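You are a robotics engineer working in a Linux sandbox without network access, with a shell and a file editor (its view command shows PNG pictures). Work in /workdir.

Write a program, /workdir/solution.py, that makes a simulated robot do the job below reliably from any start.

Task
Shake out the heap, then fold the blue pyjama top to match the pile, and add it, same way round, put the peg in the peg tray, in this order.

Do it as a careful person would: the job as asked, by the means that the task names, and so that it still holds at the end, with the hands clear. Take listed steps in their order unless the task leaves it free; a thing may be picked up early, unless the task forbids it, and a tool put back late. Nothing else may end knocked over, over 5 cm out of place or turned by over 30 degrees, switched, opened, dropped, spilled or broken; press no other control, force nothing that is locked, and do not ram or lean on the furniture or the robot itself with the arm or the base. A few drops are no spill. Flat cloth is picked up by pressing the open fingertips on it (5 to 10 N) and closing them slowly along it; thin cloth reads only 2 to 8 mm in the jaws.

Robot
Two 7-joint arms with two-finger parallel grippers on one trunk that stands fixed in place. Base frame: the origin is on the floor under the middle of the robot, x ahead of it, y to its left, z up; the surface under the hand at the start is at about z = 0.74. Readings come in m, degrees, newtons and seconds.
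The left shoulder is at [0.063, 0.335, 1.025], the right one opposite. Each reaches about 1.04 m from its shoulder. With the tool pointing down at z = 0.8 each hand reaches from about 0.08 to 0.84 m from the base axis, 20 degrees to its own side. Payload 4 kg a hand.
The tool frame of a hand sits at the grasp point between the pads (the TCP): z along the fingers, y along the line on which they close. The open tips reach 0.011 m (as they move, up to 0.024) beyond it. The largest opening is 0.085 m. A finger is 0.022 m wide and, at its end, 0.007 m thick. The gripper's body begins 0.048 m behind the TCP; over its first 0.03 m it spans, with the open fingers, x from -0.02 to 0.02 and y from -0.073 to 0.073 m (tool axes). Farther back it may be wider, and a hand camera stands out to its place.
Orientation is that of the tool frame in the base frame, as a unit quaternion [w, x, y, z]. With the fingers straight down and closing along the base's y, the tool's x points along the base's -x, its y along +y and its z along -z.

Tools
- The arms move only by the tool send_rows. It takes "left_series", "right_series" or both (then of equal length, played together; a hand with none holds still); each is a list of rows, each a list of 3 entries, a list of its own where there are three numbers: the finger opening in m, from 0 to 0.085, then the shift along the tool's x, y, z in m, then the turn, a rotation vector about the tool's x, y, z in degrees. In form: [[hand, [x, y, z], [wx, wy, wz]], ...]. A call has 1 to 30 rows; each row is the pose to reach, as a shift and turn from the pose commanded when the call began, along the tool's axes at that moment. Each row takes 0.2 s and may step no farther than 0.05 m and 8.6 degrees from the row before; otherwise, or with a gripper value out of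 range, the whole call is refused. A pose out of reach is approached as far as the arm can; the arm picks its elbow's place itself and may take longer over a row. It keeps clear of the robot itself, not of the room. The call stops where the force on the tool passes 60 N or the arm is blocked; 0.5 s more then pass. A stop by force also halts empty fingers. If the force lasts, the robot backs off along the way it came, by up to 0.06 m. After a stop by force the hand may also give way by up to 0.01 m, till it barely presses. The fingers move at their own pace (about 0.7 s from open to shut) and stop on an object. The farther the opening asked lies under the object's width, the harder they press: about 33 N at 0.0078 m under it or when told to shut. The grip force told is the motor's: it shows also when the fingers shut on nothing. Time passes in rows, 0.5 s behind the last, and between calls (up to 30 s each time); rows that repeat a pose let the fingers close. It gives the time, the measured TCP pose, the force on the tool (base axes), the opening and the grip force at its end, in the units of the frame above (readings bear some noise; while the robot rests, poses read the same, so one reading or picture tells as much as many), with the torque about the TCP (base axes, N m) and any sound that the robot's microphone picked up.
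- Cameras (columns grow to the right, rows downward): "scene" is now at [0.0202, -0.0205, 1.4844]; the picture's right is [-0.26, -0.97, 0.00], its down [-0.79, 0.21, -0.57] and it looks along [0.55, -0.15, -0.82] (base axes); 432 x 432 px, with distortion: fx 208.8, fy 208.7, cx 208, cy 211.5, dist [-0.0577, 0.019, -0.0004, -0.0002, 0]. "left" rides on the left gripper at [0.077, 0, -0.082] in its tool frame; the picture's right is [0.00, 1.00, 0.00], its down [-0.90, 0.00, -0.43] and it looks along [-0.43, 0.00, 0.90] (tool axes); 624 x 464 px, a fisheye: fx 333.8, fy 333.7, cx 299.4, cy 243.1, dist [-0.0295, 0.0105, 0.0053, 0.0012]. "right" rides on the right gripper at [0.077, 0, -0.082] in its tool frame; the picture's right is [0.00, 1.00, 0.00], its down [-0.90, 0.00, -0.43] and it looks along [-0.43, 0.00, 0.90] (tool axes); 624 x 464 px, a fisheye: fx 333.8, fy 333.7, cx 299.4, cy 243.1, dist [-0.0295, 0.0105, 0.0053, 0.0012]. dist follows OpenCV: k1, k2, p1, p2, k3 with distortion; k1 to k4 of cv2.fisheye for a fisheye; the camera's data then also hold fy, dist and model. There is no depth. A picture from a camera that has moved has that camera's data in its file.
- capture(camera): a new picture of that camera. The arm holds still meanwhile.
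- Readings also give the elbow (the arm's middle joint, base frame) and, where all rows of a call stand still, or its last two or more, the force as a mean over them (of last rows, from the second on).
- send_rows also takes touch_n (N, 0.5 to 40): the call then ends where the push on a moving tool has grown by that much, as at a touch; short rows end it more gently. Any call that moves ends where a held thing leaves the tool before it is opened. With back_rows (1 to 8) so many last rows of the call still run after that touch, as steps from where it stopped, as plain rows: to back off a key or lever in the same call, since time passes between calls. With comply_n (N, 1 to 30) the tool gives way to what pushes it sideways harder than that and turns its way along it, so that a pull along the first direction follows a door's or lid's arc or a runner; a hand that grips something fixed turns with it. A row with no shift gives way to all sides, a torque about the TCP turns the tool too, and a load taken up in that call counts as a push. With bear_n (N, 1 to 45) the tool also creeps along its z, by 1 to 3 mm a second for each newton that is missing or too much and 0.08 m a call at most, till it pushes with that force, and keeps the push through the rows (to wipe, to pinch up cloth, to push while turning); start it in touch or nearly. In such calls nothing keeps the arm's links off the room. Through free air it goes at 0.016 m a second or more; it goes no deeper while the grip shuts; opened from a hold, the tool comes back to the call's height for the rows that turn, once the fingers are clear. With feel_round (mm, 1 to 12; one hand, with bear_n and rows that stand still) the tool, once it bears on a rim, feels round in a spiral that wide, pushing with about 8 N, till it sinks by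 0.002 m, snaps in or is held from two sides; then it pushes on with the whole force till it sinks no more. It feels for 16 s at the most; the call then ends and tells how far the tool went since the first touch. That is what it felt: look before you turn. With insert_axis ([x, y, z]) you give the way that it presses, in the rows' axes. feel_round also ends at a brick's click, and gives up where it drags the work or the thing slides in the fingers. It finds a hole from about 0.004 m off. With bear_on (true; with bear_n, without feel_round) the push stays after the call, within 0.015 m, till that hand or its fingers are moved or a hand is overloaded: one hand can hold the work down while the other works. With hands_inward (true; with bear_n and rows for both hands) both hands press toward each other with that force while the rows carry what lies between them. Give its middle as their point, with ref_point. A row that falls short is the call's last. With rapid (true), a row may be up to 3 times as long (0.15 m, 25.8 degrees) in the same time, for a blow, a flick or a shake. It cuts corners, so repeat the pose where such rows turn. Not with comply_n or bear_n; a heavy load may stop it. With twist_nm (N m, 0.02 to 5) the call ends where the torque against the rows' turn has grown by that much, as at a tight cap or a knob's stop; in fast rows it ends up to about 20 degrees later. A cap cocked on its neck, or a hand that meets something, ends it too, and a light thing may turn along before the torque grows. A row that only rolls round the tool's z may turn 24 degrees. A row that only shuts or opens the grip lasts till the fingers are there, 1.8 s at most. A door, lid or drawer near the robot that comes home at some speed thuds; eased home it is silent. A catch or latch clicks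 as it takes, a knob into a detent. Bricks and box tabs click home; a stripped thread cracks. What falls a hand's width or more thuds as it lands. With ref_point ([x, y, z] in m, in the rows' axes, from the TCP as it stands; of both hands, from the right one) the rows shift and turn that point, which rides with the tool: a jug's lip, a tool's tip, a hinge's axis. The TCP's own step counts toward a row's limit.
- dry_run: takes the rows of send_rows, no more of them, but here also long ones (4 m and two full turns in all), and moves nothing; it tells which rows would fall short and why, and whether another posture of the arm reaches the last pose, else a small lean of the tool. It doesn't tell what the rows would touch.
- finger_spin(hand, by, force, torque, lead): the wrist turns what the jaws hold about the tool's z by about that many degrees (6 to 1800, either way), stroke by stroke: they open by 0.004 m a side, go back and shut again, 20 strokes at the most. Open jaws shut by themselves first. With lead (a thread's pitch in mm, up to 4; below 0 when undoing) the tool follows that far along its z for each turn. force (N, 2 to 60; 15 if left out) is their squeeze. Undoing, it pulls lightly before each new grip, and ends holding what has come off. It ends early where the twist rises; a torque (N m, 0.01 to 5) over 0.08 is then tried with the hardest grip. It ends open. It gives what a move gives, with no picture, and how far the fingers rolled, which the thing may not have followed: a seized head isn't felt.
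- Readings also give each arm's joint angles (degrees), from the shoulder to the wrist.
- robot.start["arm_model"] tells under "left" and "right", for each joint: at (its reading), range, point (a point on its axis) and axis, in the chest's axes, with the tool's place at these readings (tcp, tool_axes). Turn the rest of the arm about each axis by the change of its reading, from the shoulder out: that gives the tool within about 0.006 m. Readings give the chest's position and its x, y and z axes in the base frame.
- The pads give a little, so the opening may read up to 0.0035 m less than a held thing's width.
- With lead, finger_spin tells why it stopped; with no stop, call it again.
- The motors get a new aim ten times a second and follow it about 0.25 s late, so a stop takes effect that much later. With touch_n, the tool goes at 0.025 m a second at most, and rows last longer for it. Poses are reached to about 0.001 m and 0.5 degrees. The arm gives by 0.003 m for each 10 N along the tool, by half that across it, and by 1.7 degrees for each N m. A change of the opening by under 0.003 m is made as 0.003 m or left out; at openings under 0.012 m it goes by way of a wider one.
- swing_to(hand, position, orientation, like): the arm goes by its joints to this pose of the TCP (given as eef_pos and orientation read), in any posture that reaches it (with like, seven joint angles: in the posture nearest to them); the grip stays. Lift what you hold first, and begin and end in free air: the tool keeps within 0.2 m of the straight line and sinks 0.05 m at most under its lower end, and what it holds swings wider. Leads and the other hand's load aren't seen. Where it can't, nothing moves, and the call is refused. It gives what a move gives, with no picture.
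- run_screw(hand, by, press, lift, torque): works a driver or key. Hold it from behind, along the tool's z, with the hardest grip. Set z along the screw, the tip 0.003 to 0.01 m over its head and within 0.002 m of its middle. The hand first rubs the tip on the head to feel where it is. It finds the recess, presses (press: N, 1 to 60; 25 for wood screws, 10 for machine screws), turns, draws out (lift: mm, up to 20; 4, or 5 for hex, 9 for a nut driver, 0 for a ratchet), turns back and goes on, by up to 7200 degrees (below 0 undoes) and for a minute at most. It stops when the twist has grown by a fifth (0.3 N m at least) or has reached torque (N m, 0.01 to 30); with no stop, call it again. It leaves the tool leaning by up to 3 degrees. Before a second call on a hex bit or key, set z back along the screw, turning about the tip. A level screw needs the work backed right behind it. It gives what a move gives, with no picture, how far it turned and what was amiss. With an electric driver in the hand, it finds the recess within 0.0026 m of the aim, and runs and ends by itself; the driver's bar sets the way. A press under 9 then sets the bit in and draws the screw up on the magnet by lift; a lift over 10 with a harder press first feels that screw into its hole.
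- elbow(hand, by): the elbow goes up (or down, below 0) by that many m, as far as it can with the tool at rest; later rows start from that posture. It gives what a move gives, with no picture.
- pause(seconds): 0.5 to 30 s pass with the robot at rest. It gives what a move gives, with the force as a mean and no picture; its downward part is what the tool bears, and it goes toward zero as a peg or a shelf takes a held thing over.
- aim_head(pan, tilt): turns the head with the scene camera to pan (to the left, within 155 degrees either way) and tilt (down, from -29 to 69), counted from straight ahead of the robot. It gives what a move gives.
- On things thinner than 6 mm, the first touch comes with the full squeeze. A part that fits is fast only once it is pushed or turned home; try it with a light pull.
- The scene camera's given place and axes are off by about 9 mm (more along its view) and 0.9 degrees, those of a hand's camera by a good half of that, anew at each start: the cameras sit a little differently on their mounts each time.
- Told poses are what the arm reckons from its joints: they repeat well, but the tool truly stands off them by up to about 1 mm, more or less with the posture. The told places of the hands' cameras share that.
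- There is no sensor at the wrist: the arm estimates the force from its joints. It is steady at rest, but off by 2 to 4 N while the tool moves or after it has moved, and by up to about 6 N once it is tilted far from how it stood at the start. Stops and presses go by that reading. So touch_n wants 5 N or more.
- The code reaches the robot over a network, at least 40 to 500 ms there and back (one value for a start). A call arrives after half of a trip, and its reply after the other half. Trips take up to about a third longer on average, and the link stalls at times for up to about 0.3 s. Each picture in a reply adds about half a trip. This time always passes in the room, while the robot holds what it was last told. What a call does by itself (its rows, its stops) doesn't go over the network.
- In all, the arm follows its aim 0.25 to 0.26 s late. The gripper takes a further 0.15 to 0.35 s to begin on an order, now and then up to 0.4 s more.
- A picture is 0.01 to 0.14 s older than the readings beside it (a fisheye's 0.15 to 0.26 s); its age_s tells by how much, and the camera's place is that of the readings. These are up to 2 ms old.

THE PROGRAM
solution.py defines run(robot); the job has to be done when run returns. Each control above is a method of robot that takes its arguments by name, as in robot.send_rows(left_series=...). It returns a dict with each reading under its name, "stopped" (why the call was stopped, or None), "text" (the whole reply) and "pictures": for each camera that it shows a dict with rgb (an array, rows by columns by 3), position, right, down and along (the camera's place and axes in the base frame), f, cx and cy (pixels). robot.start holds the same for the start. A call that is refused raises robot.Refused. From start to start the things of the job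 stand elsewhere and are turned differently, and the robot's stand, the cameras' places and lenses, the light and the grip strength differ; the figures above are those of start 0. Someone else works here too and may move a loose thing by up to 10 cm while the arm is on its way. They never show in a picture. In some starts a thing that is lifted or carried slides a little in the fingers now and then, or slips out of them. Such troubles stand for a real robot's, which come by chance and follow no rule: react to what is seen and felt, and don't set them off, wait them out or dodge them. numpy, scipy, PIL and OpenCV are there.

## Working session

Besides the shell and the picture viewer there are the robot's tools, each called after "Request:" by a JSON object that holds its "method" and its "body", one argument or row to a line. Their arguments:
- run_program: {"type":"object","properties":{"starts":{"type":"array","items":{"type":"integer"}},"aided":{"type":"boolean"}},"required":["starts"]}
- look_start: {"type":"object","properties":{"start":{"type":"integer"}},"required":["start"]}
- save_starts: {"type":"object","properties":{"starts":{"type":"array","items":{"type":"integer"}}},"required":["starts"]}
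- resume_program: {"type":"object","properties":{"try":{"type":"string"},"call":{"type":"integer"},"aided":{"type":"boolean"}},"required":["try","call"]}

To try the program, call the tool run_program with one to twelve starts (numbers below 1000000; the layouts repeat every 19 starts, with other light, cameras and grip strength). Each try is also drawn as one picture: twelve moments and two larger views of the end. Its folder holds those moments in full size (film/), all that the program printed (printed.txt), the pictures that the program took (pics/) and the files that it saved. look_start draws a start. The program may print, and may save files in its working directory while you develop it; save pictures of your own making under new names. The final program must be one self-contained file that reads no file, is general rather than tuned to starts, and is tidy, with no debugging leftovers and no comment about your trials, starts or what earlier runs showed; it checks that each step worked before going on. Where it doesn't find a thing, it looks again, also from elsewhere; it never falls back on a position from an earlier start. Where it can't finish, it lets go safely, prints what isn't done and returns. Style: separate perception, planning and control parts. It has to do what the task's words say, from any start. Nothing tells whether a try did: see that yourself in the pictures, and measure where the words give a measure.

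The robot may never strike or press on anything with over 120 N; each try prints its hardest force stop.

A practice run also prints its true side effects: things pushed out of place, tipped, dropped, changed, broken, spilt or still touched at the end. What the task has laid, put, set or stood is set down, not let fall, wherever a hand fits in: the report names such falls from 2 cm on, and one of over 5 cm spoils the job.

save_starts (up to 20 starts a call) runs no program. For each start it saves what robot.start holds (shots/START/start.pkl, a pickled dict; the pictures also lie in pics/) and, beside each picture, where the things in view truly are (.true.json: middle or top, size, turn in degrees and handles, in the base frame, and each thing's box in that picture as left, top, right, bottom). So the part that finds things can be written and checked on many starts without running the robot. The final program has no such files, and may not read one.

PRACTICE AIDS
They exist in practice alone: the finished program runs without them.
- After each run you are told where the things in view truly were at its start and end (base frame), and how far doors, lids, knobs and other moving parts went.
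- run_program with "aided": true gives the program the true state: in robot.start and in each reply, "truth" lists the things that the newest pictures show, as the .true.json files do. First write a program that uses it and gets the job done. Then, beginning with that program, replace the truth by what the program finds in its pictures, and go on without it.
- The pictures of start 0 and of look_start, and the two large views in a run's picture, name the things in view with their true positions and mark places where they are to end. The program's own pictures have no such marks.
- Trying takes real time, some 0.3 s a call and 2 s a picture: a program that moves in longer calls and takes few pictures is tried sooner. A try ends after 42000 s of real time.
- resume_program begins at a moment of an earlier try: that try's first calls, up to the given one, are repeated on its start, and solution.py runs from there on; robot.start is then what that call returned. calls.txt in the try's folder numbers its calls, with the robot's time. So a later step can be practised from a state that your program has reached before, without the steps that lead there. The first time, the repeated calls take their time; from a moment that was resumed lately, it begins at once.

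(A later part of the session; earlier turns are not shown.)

View /workdir/view/a.png

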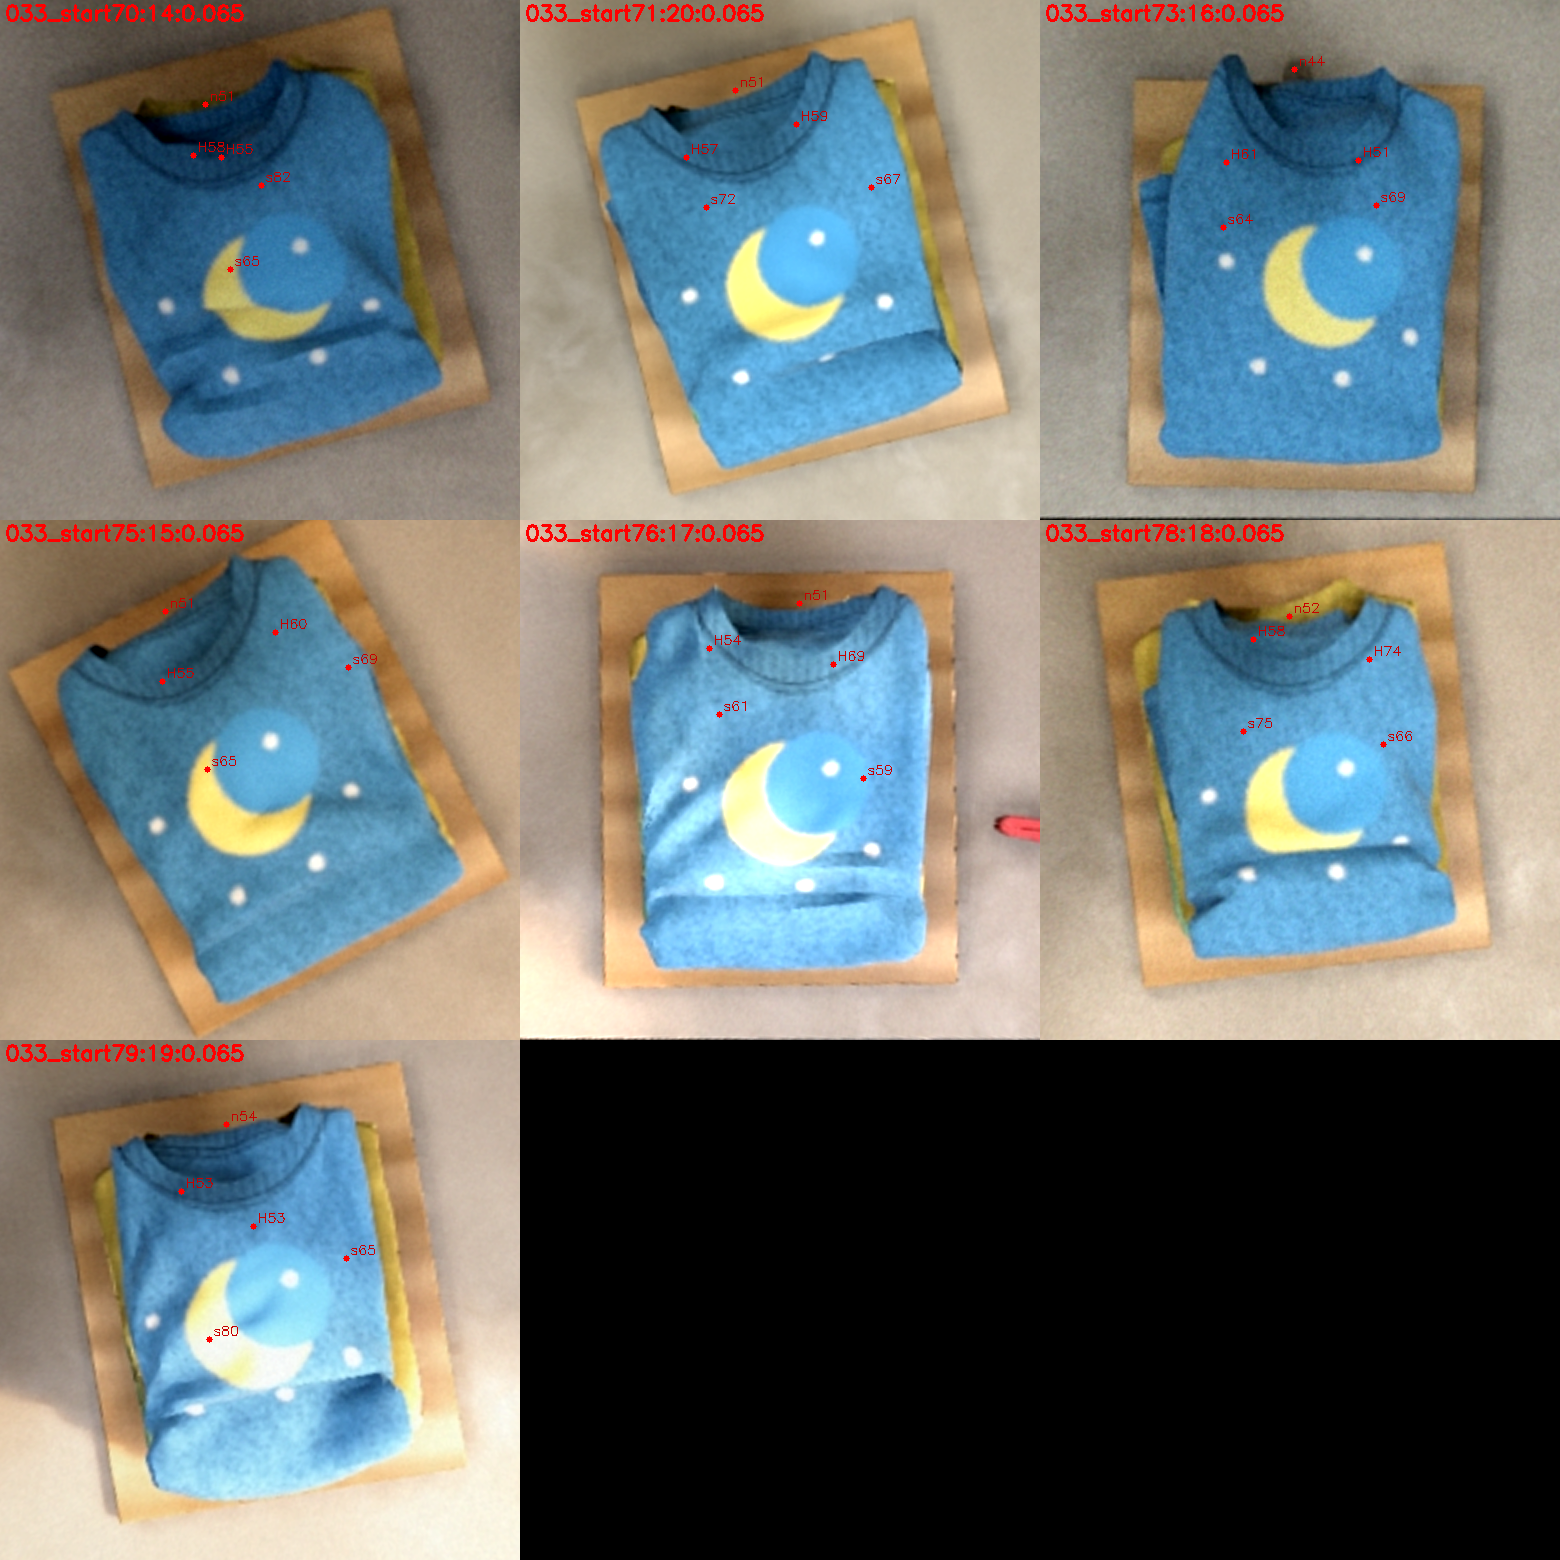

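```bash
cd /workdir && ls && wc -l src/*.py | grep -v exproom && cat src/a_head.py src/b_perception.py
```

```text
__pycache__
big.py
big2.py
build.sh
cams.py
data.py
ed.py
ev.sh
ev2.sh
ex.py
flat.py
geo.py
kin.py
lg.sh
lib0.py
looks.py
m1.py
m1.txt
m2.txt
mkexp.py
mock.py
mock2.py
old
pics
runs
sheet.py
shots
solution.py
src
start0
sv.py
t1.py
t10.py
t11.py
t12.py
t13.py
t14.py
t15.py
t16.py
t17.py
t18.py
t19.py
t2.py
t20.py
t21.py
t22.py
t23.py
t3.py
t4.py
t5.py
t6.py
t7.py
t8.py
t9.py
view
zoom.py
   87 src/a_head.py
  312 src/b_perception.py
  403 src/c_planning.py
  203 src/d_control.py
  102 src/devlog.py
    5 src/devtail.py
  241 src/e_task.py
   30 src/exp1.py
   31 src/exp2.py
    8 src/exp3.py
   25 src/exp4.py
   14 src/exp5.py
   11 src/run_survey.py
 1487 total
"""Shake out the blue pyjama top, fold it, add it to the pile, then put the peg in its tray.

The top is lifted, shaken and dragged out on the table until its hem shows. Held by the hem it is
laid flat on its front, collar toward the robot. Both sides are folded in and the hem is folded up
to the collar. Carrying the packet by its fold turns it over, so it reaches the pile front up.

Lengths are in m, angles in degrees; a height is counted from the table top.
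"""
from collections import namedtuple
from contextlib import suppress
from itertools import product

import cv2
import numpy as np
from scipy import ndimage, optimize
from scipy.spatial import cKDTree
from scipy.spatial.transform import Rotation

HANDS = ('left', 'right')
SIDE = {'left': 1, 'right': -1}
TABLE_Z = 0.74
UP = np.array([0.0, 0.0, 1.0])
OPEN = 0.085
TIP = 0.024                                # the nearly shut fingertips reach this far beyond the TCP
EDGE_PINCH = 0.028, 0.009                  # jaw opening, and distance inside the cloth's edge, to take just that edge
DEEP_PINCH = 0.034, 0.016                  # the same, to take all the layers of a folded edge
FOLD_PINCH = 0.052, 0.018                  # the same, to take all the layers at the packet's fold
TUCK = 0.019, 0.003                        # how far inside the pile's width a side is folded, at the hem and at the sleeve
CAMERA = np.array([0.077, 0.0, -0.082])    # a hand camera's place in the tool frame

# The cut of half a pyjama top lying flat: u runs from the hem to the collar, w across.
CORNERS = {'hem': (0.0, 0.155), 'cuff': (0.325, 0.24), 'shoulder': (0.395, 0.138)}
CUT = {'hem': [(0.0, 0.0), CORNERS['hem']],
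       'side': [CORNERS['hem'], (0.1, 0.159), (0.26, 0.161)],
       'armpit': [(0.265, 0.161), (0.25, 0.19)],
       'cuff': [(0.25, 0.19), CORNERS['cuff']],
       'sleeve': [CORNERS['cuff'], CORNERS['shoulder']],
       'shoulder': [CORNERS['shoulder'], (0.443, 0.055)],
       'collar': [(0.443, 0.055), (0.432, 0.028), (0.43, 0.0)]}


class Failed(Exception):
    """A step did not work; the text says what went wrong."""


def unit(degrees):
    return np.array([np.cos(np.radians(degrees)), np.sin(np.radians(degrees))])


def heading(vector):
    return np.degrees(np.arctan2(vector[1], vector[0]))


def wrapped(degrees, period=360):
    return (degrees + period / 2) % period - period / 2


def length(vectors):
    return np.linalg.norm(vectors, axis=-1)


def above(xy, height):
    return np.r_[xy, TABLE_Z + height]


def spaced(line, step):
    """Points at even steps along a polyline."""
    line = np.asarray(line, float)
    way = np.r_[0, np.cumsum(length(np.diff(line, axis=0)))]
    stops = np.linspace(0, way[-1], int(way[-1] / step) + 1)
    return np.stack([np.interp(stops, way, column) for column in line.T], 1)


class Frame:
    """An origin on the table with axes u and w; u points along angle, w to the left of it."""

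    def __init__(self, x, y, angle):
        self.origin, self.angle = np.array([x, y]), angle
        self.axes = np.array([unit(angle), unit(angle + 90)])

    def world(self, uw):
        return self.origin + np.asarray(uw) @ self.axes

    def local(self, xy):
        return (np.asarray(xy) - self.origin) @ self.axes.T


# ------------------------------------------------------------------------------------ perception

CELL, GRID, CORNER = 0.002, (500, 750), np.array([1.05, 0.7])
GRID_XY = CORNER - np.indices(GRID).transpose(1, 2, 0) * CELL

# What a thing looks like: a test on its red and blue (see View), its least and largest area, its outline's height.
Looks = namedtuple('Looks', 'test least most height')
LOOKS = {'top': Looks(lambda red, blue: (blue - red > 0.42) & (blue > -0.28 * red), 0.006, 0.3, 0.004),
         'pile': Looks(lambda red, blue: (blue < -0.2) & (red < -0.3 * blue) & (red > -0.3), 0.006, 0.1, 0.04),
         'peg': Looks(lambda red, blue: (red > 0.35) & (blue > -0.2), 0.0002, 0.003, 0.012),
         'tray': Looks(lambda red, blue: (red < -0.6) & (np.abs(blue) < -0.28 * red), 0.002, 0.03, 0.03),
         'print': Looks(lambda red, blue: (blue < -0.07) & (blue + red < -0.14) & (red < 0.06), 0.00016, 0.005, 0.004)}

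Pile = namedtuple('Pile', 'frame size height patch')    # u points to the collar


def sample(grid, xy):
    """Values of a table map at points of the base frame."""
    cells = np.moveaxis((CORNER - np.asarray(xy)) / CELL, -1, 0)
    values = ndimage.map_coordinates(grid, cells.reshape(2, -1), float, order=1, mode='nearest')
    return values.reshape(cells.shape[1:])


def distance_to(mask):
    return cv2.distanceTransform((~mask).astype(np.uint8), cv2.DIST_L2, cv2.DIST_MASK_PRECISE).clip(0, 1000) * CELL


def project(camera, points):
    """Pixels at which a fisheye camera shows points."""
    x, y, z = np.moveaxis((points - camera['position']) @ camera['axes'].T, -1, 0)
    radius = np.hypot(x, y) + 1e-9
    angle = np.arctan2(radius, z)
    scale = angle * (1 + sum(k * angle ** (2 * n + 2) for n, k in enumerate(camera['dist']))) / radius
    return np.stack([camera['f'] * x * scale + camera['cx'], camera['fy'] * y * scale + camera['cy']], -1)


def clear_pixels(camera, position, rotation, opening):
    """The part of a hand camera's picture that the lens covers and the gripper leaves free."""
    clear = np.zeros(camera['rgb'].shape[:2], np.uint8)
    cv2.circle(clear, (round(camera['cx']), round(camera['cy'])), round(camera['f']), 1, -1)
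    clear[:3] = clear[-3:] = clear[:, :3] = clear[:, -3:] = 0
    finger = (-0.016, 0.016), (opening / 2 - 0.006, opening / 2 + 0.014), (-0.035, 0.028 - 0.14 * opening)
    linkage = (-0.02, 0.022), (opening / 4, 0.08), (-0.06, -0.018)
    body = (-0.03, 0.03), (0.0, 0.04), (-0.07, -0.04)
    for (xs, ys, zs), side in product((finger, linkage, body), (1, -1)):
        pixels = project(camera, position + rotation.apply(list(product(xs, side * np.linspace(*ys, 4), zs))))
        cv2.fillConvexPoly(clear, cv2.convexHull(pixels.astype(np.int32)), 0)
    return clear


def remounted(camera, error):
    """The camera's data with a shift and a turn along its own axes put right."""
    return {**camera, 'position': camera['position'] + error[:3] @ camera['axes'],
            'axes': Rotation.from_rotvec(error[3:]).as_matrix() @ camera['axes']}


class View:
    """A picture redrawn as a map of the level plane at a height."""

    def __init__(self, camera, height):
        self.camera, self.height = camera, height
        pixels = project(camera, np.dstack([GRID_XY, np.full(GRID, TABLE_Z + height)])).astype(np.float32)
        self.rgb = cv2.remap(camera['rgb'], pixels, None, cv2.INTER_LINEAR)
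        self.seen = cv2.remap(camera['clear'], pixels, None, cv2.INTER_NEAREST) > 0
        red, green, blue = np.log(cv2.GaussianBlur(self.rgb.astype(np.float32), (0, 0), 0.8) + 4).transpose(2, 0, 1)
        red, blue = red - green, blue - green
        table = self.seen & (np.abs(red - 0.07) < 0.2) & (np.abs(blue + 0.1) < 0.22)
        table &= (length(GRID_XY - camera['position'][:2]) < 0.45) & (self.rgb.max(2) < 250)
        if table.sum() < 500:
            raise Failed('the camera does not show the table')
        table &= green >= np.percentile(green[table], 60)
        # Brightness and colour as log ratios to the table top, which cancels the light's cast.
        self.light, self.red, self.blue = (c - np.median(c[table]) for c in (green, red, blue))

    def colour(self, name):
        mask = LOOKS[name].test(self.red, self.blue) & self.seen & (self.light > -2.3)
        if name == 'pile':                 # where the red is burnt out, the wooden board looks pale yellow too
            mask &= (self.rgb[..., 0] < 247) | (self.blue < -0.28)
        gap = 9 if name == 'peg' else 3    # the peg's spring parts its colour in two
        return cv2.morphologyEx(cv2.medianBlur(mask.astype(np.uint8), 3), cv2.MORPH_CLOSE, np.ones((gap, gap))) > 0

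    def find(self, name):
        """The largest patch that looks like the thing, or None."""
        contours = cv2.findContours(self.colour(name).astype(np.uint8), cv2.RETR_EXTERNAL, cv2.CHAIN_APPROX_NONE)[0]
        contours = [c for c in contours if LOOKS[name].least < cv2.contourArea(c) * CELL ** 2 < LOOKS[name].most]
        return Patch(self, max(contours, key=cv2.contourArea)) if contours else None

    def still_shows(self, name, patch):
        """Whether a thing lies where an earlier view had it, as far as this view reaches."""
        now = self.colour(name)
        return now.sum() > 0.2 * len(patch.points) and (patch.distance[now] < 0.007).mean() > 0.9

    def table_edge(self):
        """Points along the near edge of the table; none if it does not show."""
        usable = distance_to(~self.seen) > 0.01
        drop = -np.gradient(cv2.GaussianBlur(np.exp(self.light), (0, 0), 1.5), axis=0) * usable
        share = (ndimage.maximum_filter1d(drop, 7, axis=0) > 0.03).sum(1) / np.maximum(usable.sum(1), 120)
        if share[:-16].max() <= 0.7:
            return np.zeros((0, 2))
        first = np.argmax(share > 0.7)
        band = drop[first:first + 14]
        columns = np.flatnonzero(band.max(0) > 0.03)
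        rows = first + band.argmax(0)[columns]
        before, peak, after = (drop[rows + k, columns] for k in (-1, 0, 1))
        rows = rows + np.clip(0.5 * (before - after) / (before - 2 * peak + after - 1e-9), -1, 1)
        points = CORNER - np.c_[rows, columns] * CELL
        return points[np.abs(points[:, 0] - np.median(points[:, 0])) < 0.004]

    def sharp_outlines(self):
        """The long, crisp outlines of things other than the top; shadows are softer."""
        slope = np.hypot(*np.gradient(cv2.GaussianBlur(self.light, (0, 0), 1.0)))
        crisp = slope - cv2.GaussianBlur(slope, (0, 0), 4) > 0.012
        crisp &= (distance_to(~self.seen) > 0.01) & (distance_to(self.colour('top')) > 0.06)
        _, labels, boxes, _ = cv2.connectedComponentsWithStats(crisp.astype(np.uint8))
        return crisp & (length(boxes[:, 2:4]) * CELL > 0.07)[labels]


class Patch:
    """The area that one thing covers in a view. Its outline runs anticlockwise in steps of CELL."""

    def __init__(self, view, contour):
        self.view = view
        self.mask = cv2.drawContours(np.zeros(GRID, np.uint8), [contour], -1, 1, -1) > 0
        line = ndimage.gaussian_filter1d(CORNER - contour[:, 0, ::-1] * CELL, 1.2, axis=0, mode='wrap')
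        self.outline = spaced(np.vstack([line, line[:1]]), CELL)[:-1]
        self.points = GRID_XY[self.mask]
        self.middle = self.points.mean(0)
        self.area = len(self.points) * CELL ** 2
        self.distance = distance_to(self.mask) - distance_to(~self.mask)
        self.cut_off = GRID_XY[~view.seen & (self.distance < 0.005)]
        self.whole = not len(self.cut_off)

    def better_viewpoint(self):
        """The middle of the patch, reckoning with more of it where the view cuts it off."""
        middle = (self.outline.min(0) + self.outline.max(0)) / 2
        return middle if self.whole else middle + 0.04 * unit(heading(self.cut_off.mean(0) - middle))

    def rectangle(self, angle=None):
        """Frame and size of the smallest rectangle round the patch; u lies nearest to angle, or along the long side."""
        middle, size, turned = cv2.minAreaRect(self.outline.astype(np.float32))
        angle = turned + 90 * (size[1] > size[0]) if angle is None else angle + wrapped(turned - angle, 90)
        frame = Frame(*middle, angle)
        return frame, np.ptp(frame.local(self.outline), axis=0) + CELL

    def span(self, frame, axis, at):
        """Least and greatest other coordinate of the patch where its u (axis 0) or w (axis 1) has a value."""
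        local = frame.local(self.points)
        across = local[np.abs(local[:, axis] - at) < 0.007, 1 - axis]
        if not len(across):
            raise Failed('the top does not lie as it should')
        return np.array([across.min(), across.max()])

    def nearest(self, xy):
        return self.outline[length(self.outline - xy).argmin()]

    def inside(self, xy, radius):
        """Middle of the part of the patch that lies round a point of its outline."""
        return self.points[length(self.points - xy) < radius].mean(0)

    def tips(self, widest):
        """Indices of the outline's outward corners that are sharper than widest."""
        back, ahead = (np.roll(self.outline, k, 0) - self.outline for k in (15, -15))
        angles = ndimage.gaussian_filter1d((heading(back.T) - heading(ahead.T)) % 360, 1, mode='wrap')
        return np.flatnonzero((angles == ndimage.minimum_filter1d(angles, 17, mode='wrap')) & (angles < widest))

    def stitched(self):
        """For each point of the outline, whether a dark line of stitches runs just inside it."""
        inward = unit(heading((np.roll(self.outline, -6, 0) - np.roll(self.outline, 6, 0)).T) + 90).T
        light = sample(self.view.light, self.outline[:, None] + inward[:, None] * np.arange(0.005, 0.028, 0.001)[:, None])
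        light = ndimage.uniform_filter1d(light, 15, axis=0, mode='wrap')
        return (np.minimum(light[:, :-10], light[:, 10:]) - light[:, 5:-5]).max(1) > 0.03

    def shows_print(self):
        """Whether the yellow moon on the top's front shows."""
        within = distance_to(self.distance > 0.04) > 0.052
        return (self.view.colour('print') & within).sum() * CELL ** 2 > LOOKS['print'].least


def mount_error(cameras, name):
    """How a hand camera truly sits on its mount.

    All pictures must agree on the table's edge, and the last two, taken from one point half a turn
    apart, also on the middle of a thing.
    """
    def seen_anew(camera, error, xy, height):
        rays = (np.c_[xy, np.full(len(xy), TABLE_Z + height)] - camera['position']) @ camera['axes'].T
        camera = remounted(camera, error)
        rays = rays @ camera['axes']
        return (camera['position'] + rays * (TABLE_Z + height - camera['position'][2]) / rays[:, 2:])[:, :2]

    def misfits(error):
        parts = [error / [0.005, 0.005, 0.01, 0.007, 0.007, 0.005]]
        if edges:
            x = np.concatenate([seen_anew(camera, error, points, 0)[:, 0] for camera, points in edges])
            parts.append((x - x.mean()) / 0.002)
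        if all(patch and patch.whole for patch in pair):
            first, second = (seen_anew(p.view.camera, error, p.middle[None], p.view.height)[0] for p in pair)
            parts.append((first - second) / 0.0005)
        return np.concatenate(parts)

    edges = [(camera, View(camera, 0).table_edge()) for camera in cameras]
    edges = [(camera, points[::len(points) // 12]) for camera, points in edges if len(points) > 50]
    pair = [View(camera, LOOKS[name].height).find(name) for camera in cameras[-2:]]
    return optimize.least_squares(misfits, np.zeros(6), x_scale=0.01, loss='soft_l1').x


def outline_height(first, second):
    """The height at which two views from different places agree on the middle of a thing."""
    slopes = [(p.view.camera['position'][:2] - p.middle) / (p.view.camera['position'][2] - TABLE_Z - p.view.height)
              for p in (first, second)]
    closing = slopes[0] - slopes[1]
    return first.view.height + (second.middle - first.middle) @ closing / (closing @ closing)


def read_pile(patch):
    """The pile's rectangle; its collar is at the end with the darker seams."""
    frame, size = patch.rectangle()
    seams = np.abs(patch.view.light - cv2.GaussianBlur(patch.view.light, (0, 0), 3))
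    spots = np.array(list(product(np.linspace(0.2, 0.38, 20), np.linspace(-0.25, 0.25, 30)))) * size
    ahead, behind = (sample(seams, frame.world(spots * end)).mean() for end in (1, -1))
    frame = Frame(*frame.origin, wrapped(frame.angle + 180 * (behind > ahead)))
    return Pile(frame, size + 0.004, patch.view.height + 0.01, patch)    # its rounded edges lose their colour


class Lie:
    """How the top lies: its cut is put over it where most of their outlines, and the stitches along them, agree."""

    def __init__(self, top):
        self.top = top
        cut, along, seams = [], [], []
        for (name, line), side in product(CUT.items(), (1, -1)):
            points = spaced(line, 0.009) @ (1, 1j * side)    # points and turns of the plane as complex numbers
            cut += list((points[1:] + points[:-1]) / 2)
            along += list(-side * np.diff(points) / abs(np.diff(points)))
            seams += [name in ('hem', 'cuff', 'collar')] * (len(points) - 1)
        cut, along, seams = np.array(cut), np.array(along), np.array(seams)
        outline = top.outline @ (1, 1j)
        ahead = np.exp(1j * np.angle(np.roll(outline, -5) - np.roll(outline, 5)))
        turns = ahead[::7, None] / along[::2]
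        origins, turns = (outline[::7, None] - turns * cut[::2]).reshape(-1, 1), turns.reshape(-1, 1)

        gaps, near = self.nearest(outline, origins + turns * cut)
        agreement = np.exp(-(gaps / 0.012) ** 2) * np.maximum(0, (turns * along / ahead[near]).real) ** 4
        agreement *= np.where(top.stitched()[near], np.where(seams, 2, 0.3), np.where(seams, 0.5, 1))
        local = (outline[::7] - origins) / turns
        gaps, near = self.nearest(cut, local)
        beyond = np.clip(gaps / 0.04 - 0.4, 0, 1) * (((local - cut[near]) / along[near]).imag < 0)
        best = np.argmax(agreement.sum(1) - 1.5 * beyond.sum(1))
        self.frame = Frame(origins[best, 0].real, origins[best, 0].imag, np.degrees(np.angle(turns[best, 0])))

    @staticmethod
    def nearest(points, queries):
        return cKDTree(np.c_[points.real, points.imag]).query(np.stack([queries.real, queries.imag], -1))

    def corner(self, name, side):
        """The outline's point nearest to where a corner of the cut belongs, and how far from there it is."""
        place = self.frame.world(np.multiply(CORNERS[name], (1, side)))
        return self.top.nearest(place), length(self.top.nearest(place) - place)

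    def shows(self, name, side, within):
        """The share of an edge of the cut that lies on the outline."""
        return (np.abs(sample(self.top.distance, self.frame.world(spaced(CUT[name], 0.01) * (1, side)))) < within).mean()


def fit_body(top, guess, folded=0):
    """Fit the cut closely, but for the sleeves and a side that is folded in. Gives its frame and how well its worst part fits."""
    def gaps(pose, points):
        shear, stretch = pose[3:]
        return sample(top.distance, Frame(*pose[:3]).world(points @ [[1 + stretch, 0], [shear, 1]]))

    lines = CUT['hem'], CUT['side'], CUT['shoulder'] + CUT['collar']
    parts = [spaced(line, step) * (1, side) for line, step in zip(lines, (0.01, 0.012, 0.004)) for side in (1, -1)]
    parts = [part[part[:, 1] * folded < 0.07] for part in parts]
    start, units, points = np.r_[guess.origin, guess.angle, 0, 0], np.array([0.01, 0.01, 3, 0.03, 0.02]), np.vstack(parts)
    pose = start + units * optimize.least_squares(lambda change: np.r_[gaps(start + units * change, points), 0.005 * change[3:]],
                                                  np.zeros(5), loss='soft_l1', f_scale=0.005).x
    return Frame(*pose[:3]), min((np.abs(gaps(pose, part)) < 0.015).mean() for part in parts if len(part)) * (pose[4] > -0.07)


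def outer_tips(top):
    """Corners of the outline, those that stick out most first."""
    tips = top.outline[top.tips(120)]
    return sorted(tips if len(tips) else top.outline, key=lambda tip: -length(tip - top.middle))


def neckline(top, frame, size):
    """Where on a packet the curved seam of the collar has its lowest point (u, w), and how dark it is."""
    darkness = cv2.GaussianBlur(top.view.light, (0, 0), 3) - top.view.light
    across = np.linspace(-0.05, 0.05, 31)
    seam = np.c_[0.07 - np.sqrt(0.07 ** 2 - across ** 2), across]
    places = np.array(list(product(size[0] / 2 - np.arange(0.035, 0.11, 0.002), np.arange(-0.04, 0.041, 0.002))))
    scores = sample(darkness * (top.distance < -0.008), frame.world(places[:, None] + seam)).clip(-0.1, 0.1).mean(1)
    return places[scores.argmax()], scores.max()


def is_square(top, angle, wanted):
    """Whether a packet has straight edges and the size that is wanted."""
    frame, size = top.rectangle(angle)
    sides = np.abs([top.span(frame, 0, u) for u in np.linspace(-0.4, 0.35, 16) * size[0]])
    return np.abs(size - wanted).max() < 0.023 and top.area > 0.84 * size.prod() and (sides - np.median(sides, 0)).max() < 0.011


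def is_neat(top, pile):
    """Whether the packet covers the pile, is square and shows its front, with the collar in the middle of its end."""
    bare = top.view.colour('pile') & (top.distance > 0.025) & (pile.patch.distance < 0.1)
    if bare.sum() * CELL ** 2 > 0.0002:
        return False
    frame, size = top.rectangle(pile.frame.angle)
    (u, w), darkness = neckline(top, frame, size)
    return is_square(top, frame.angle, pile.size) and top.shows_print() and darkness > 0.025 and abs(w) < 0.015 and u > size[0] / 2 - 0.088
```

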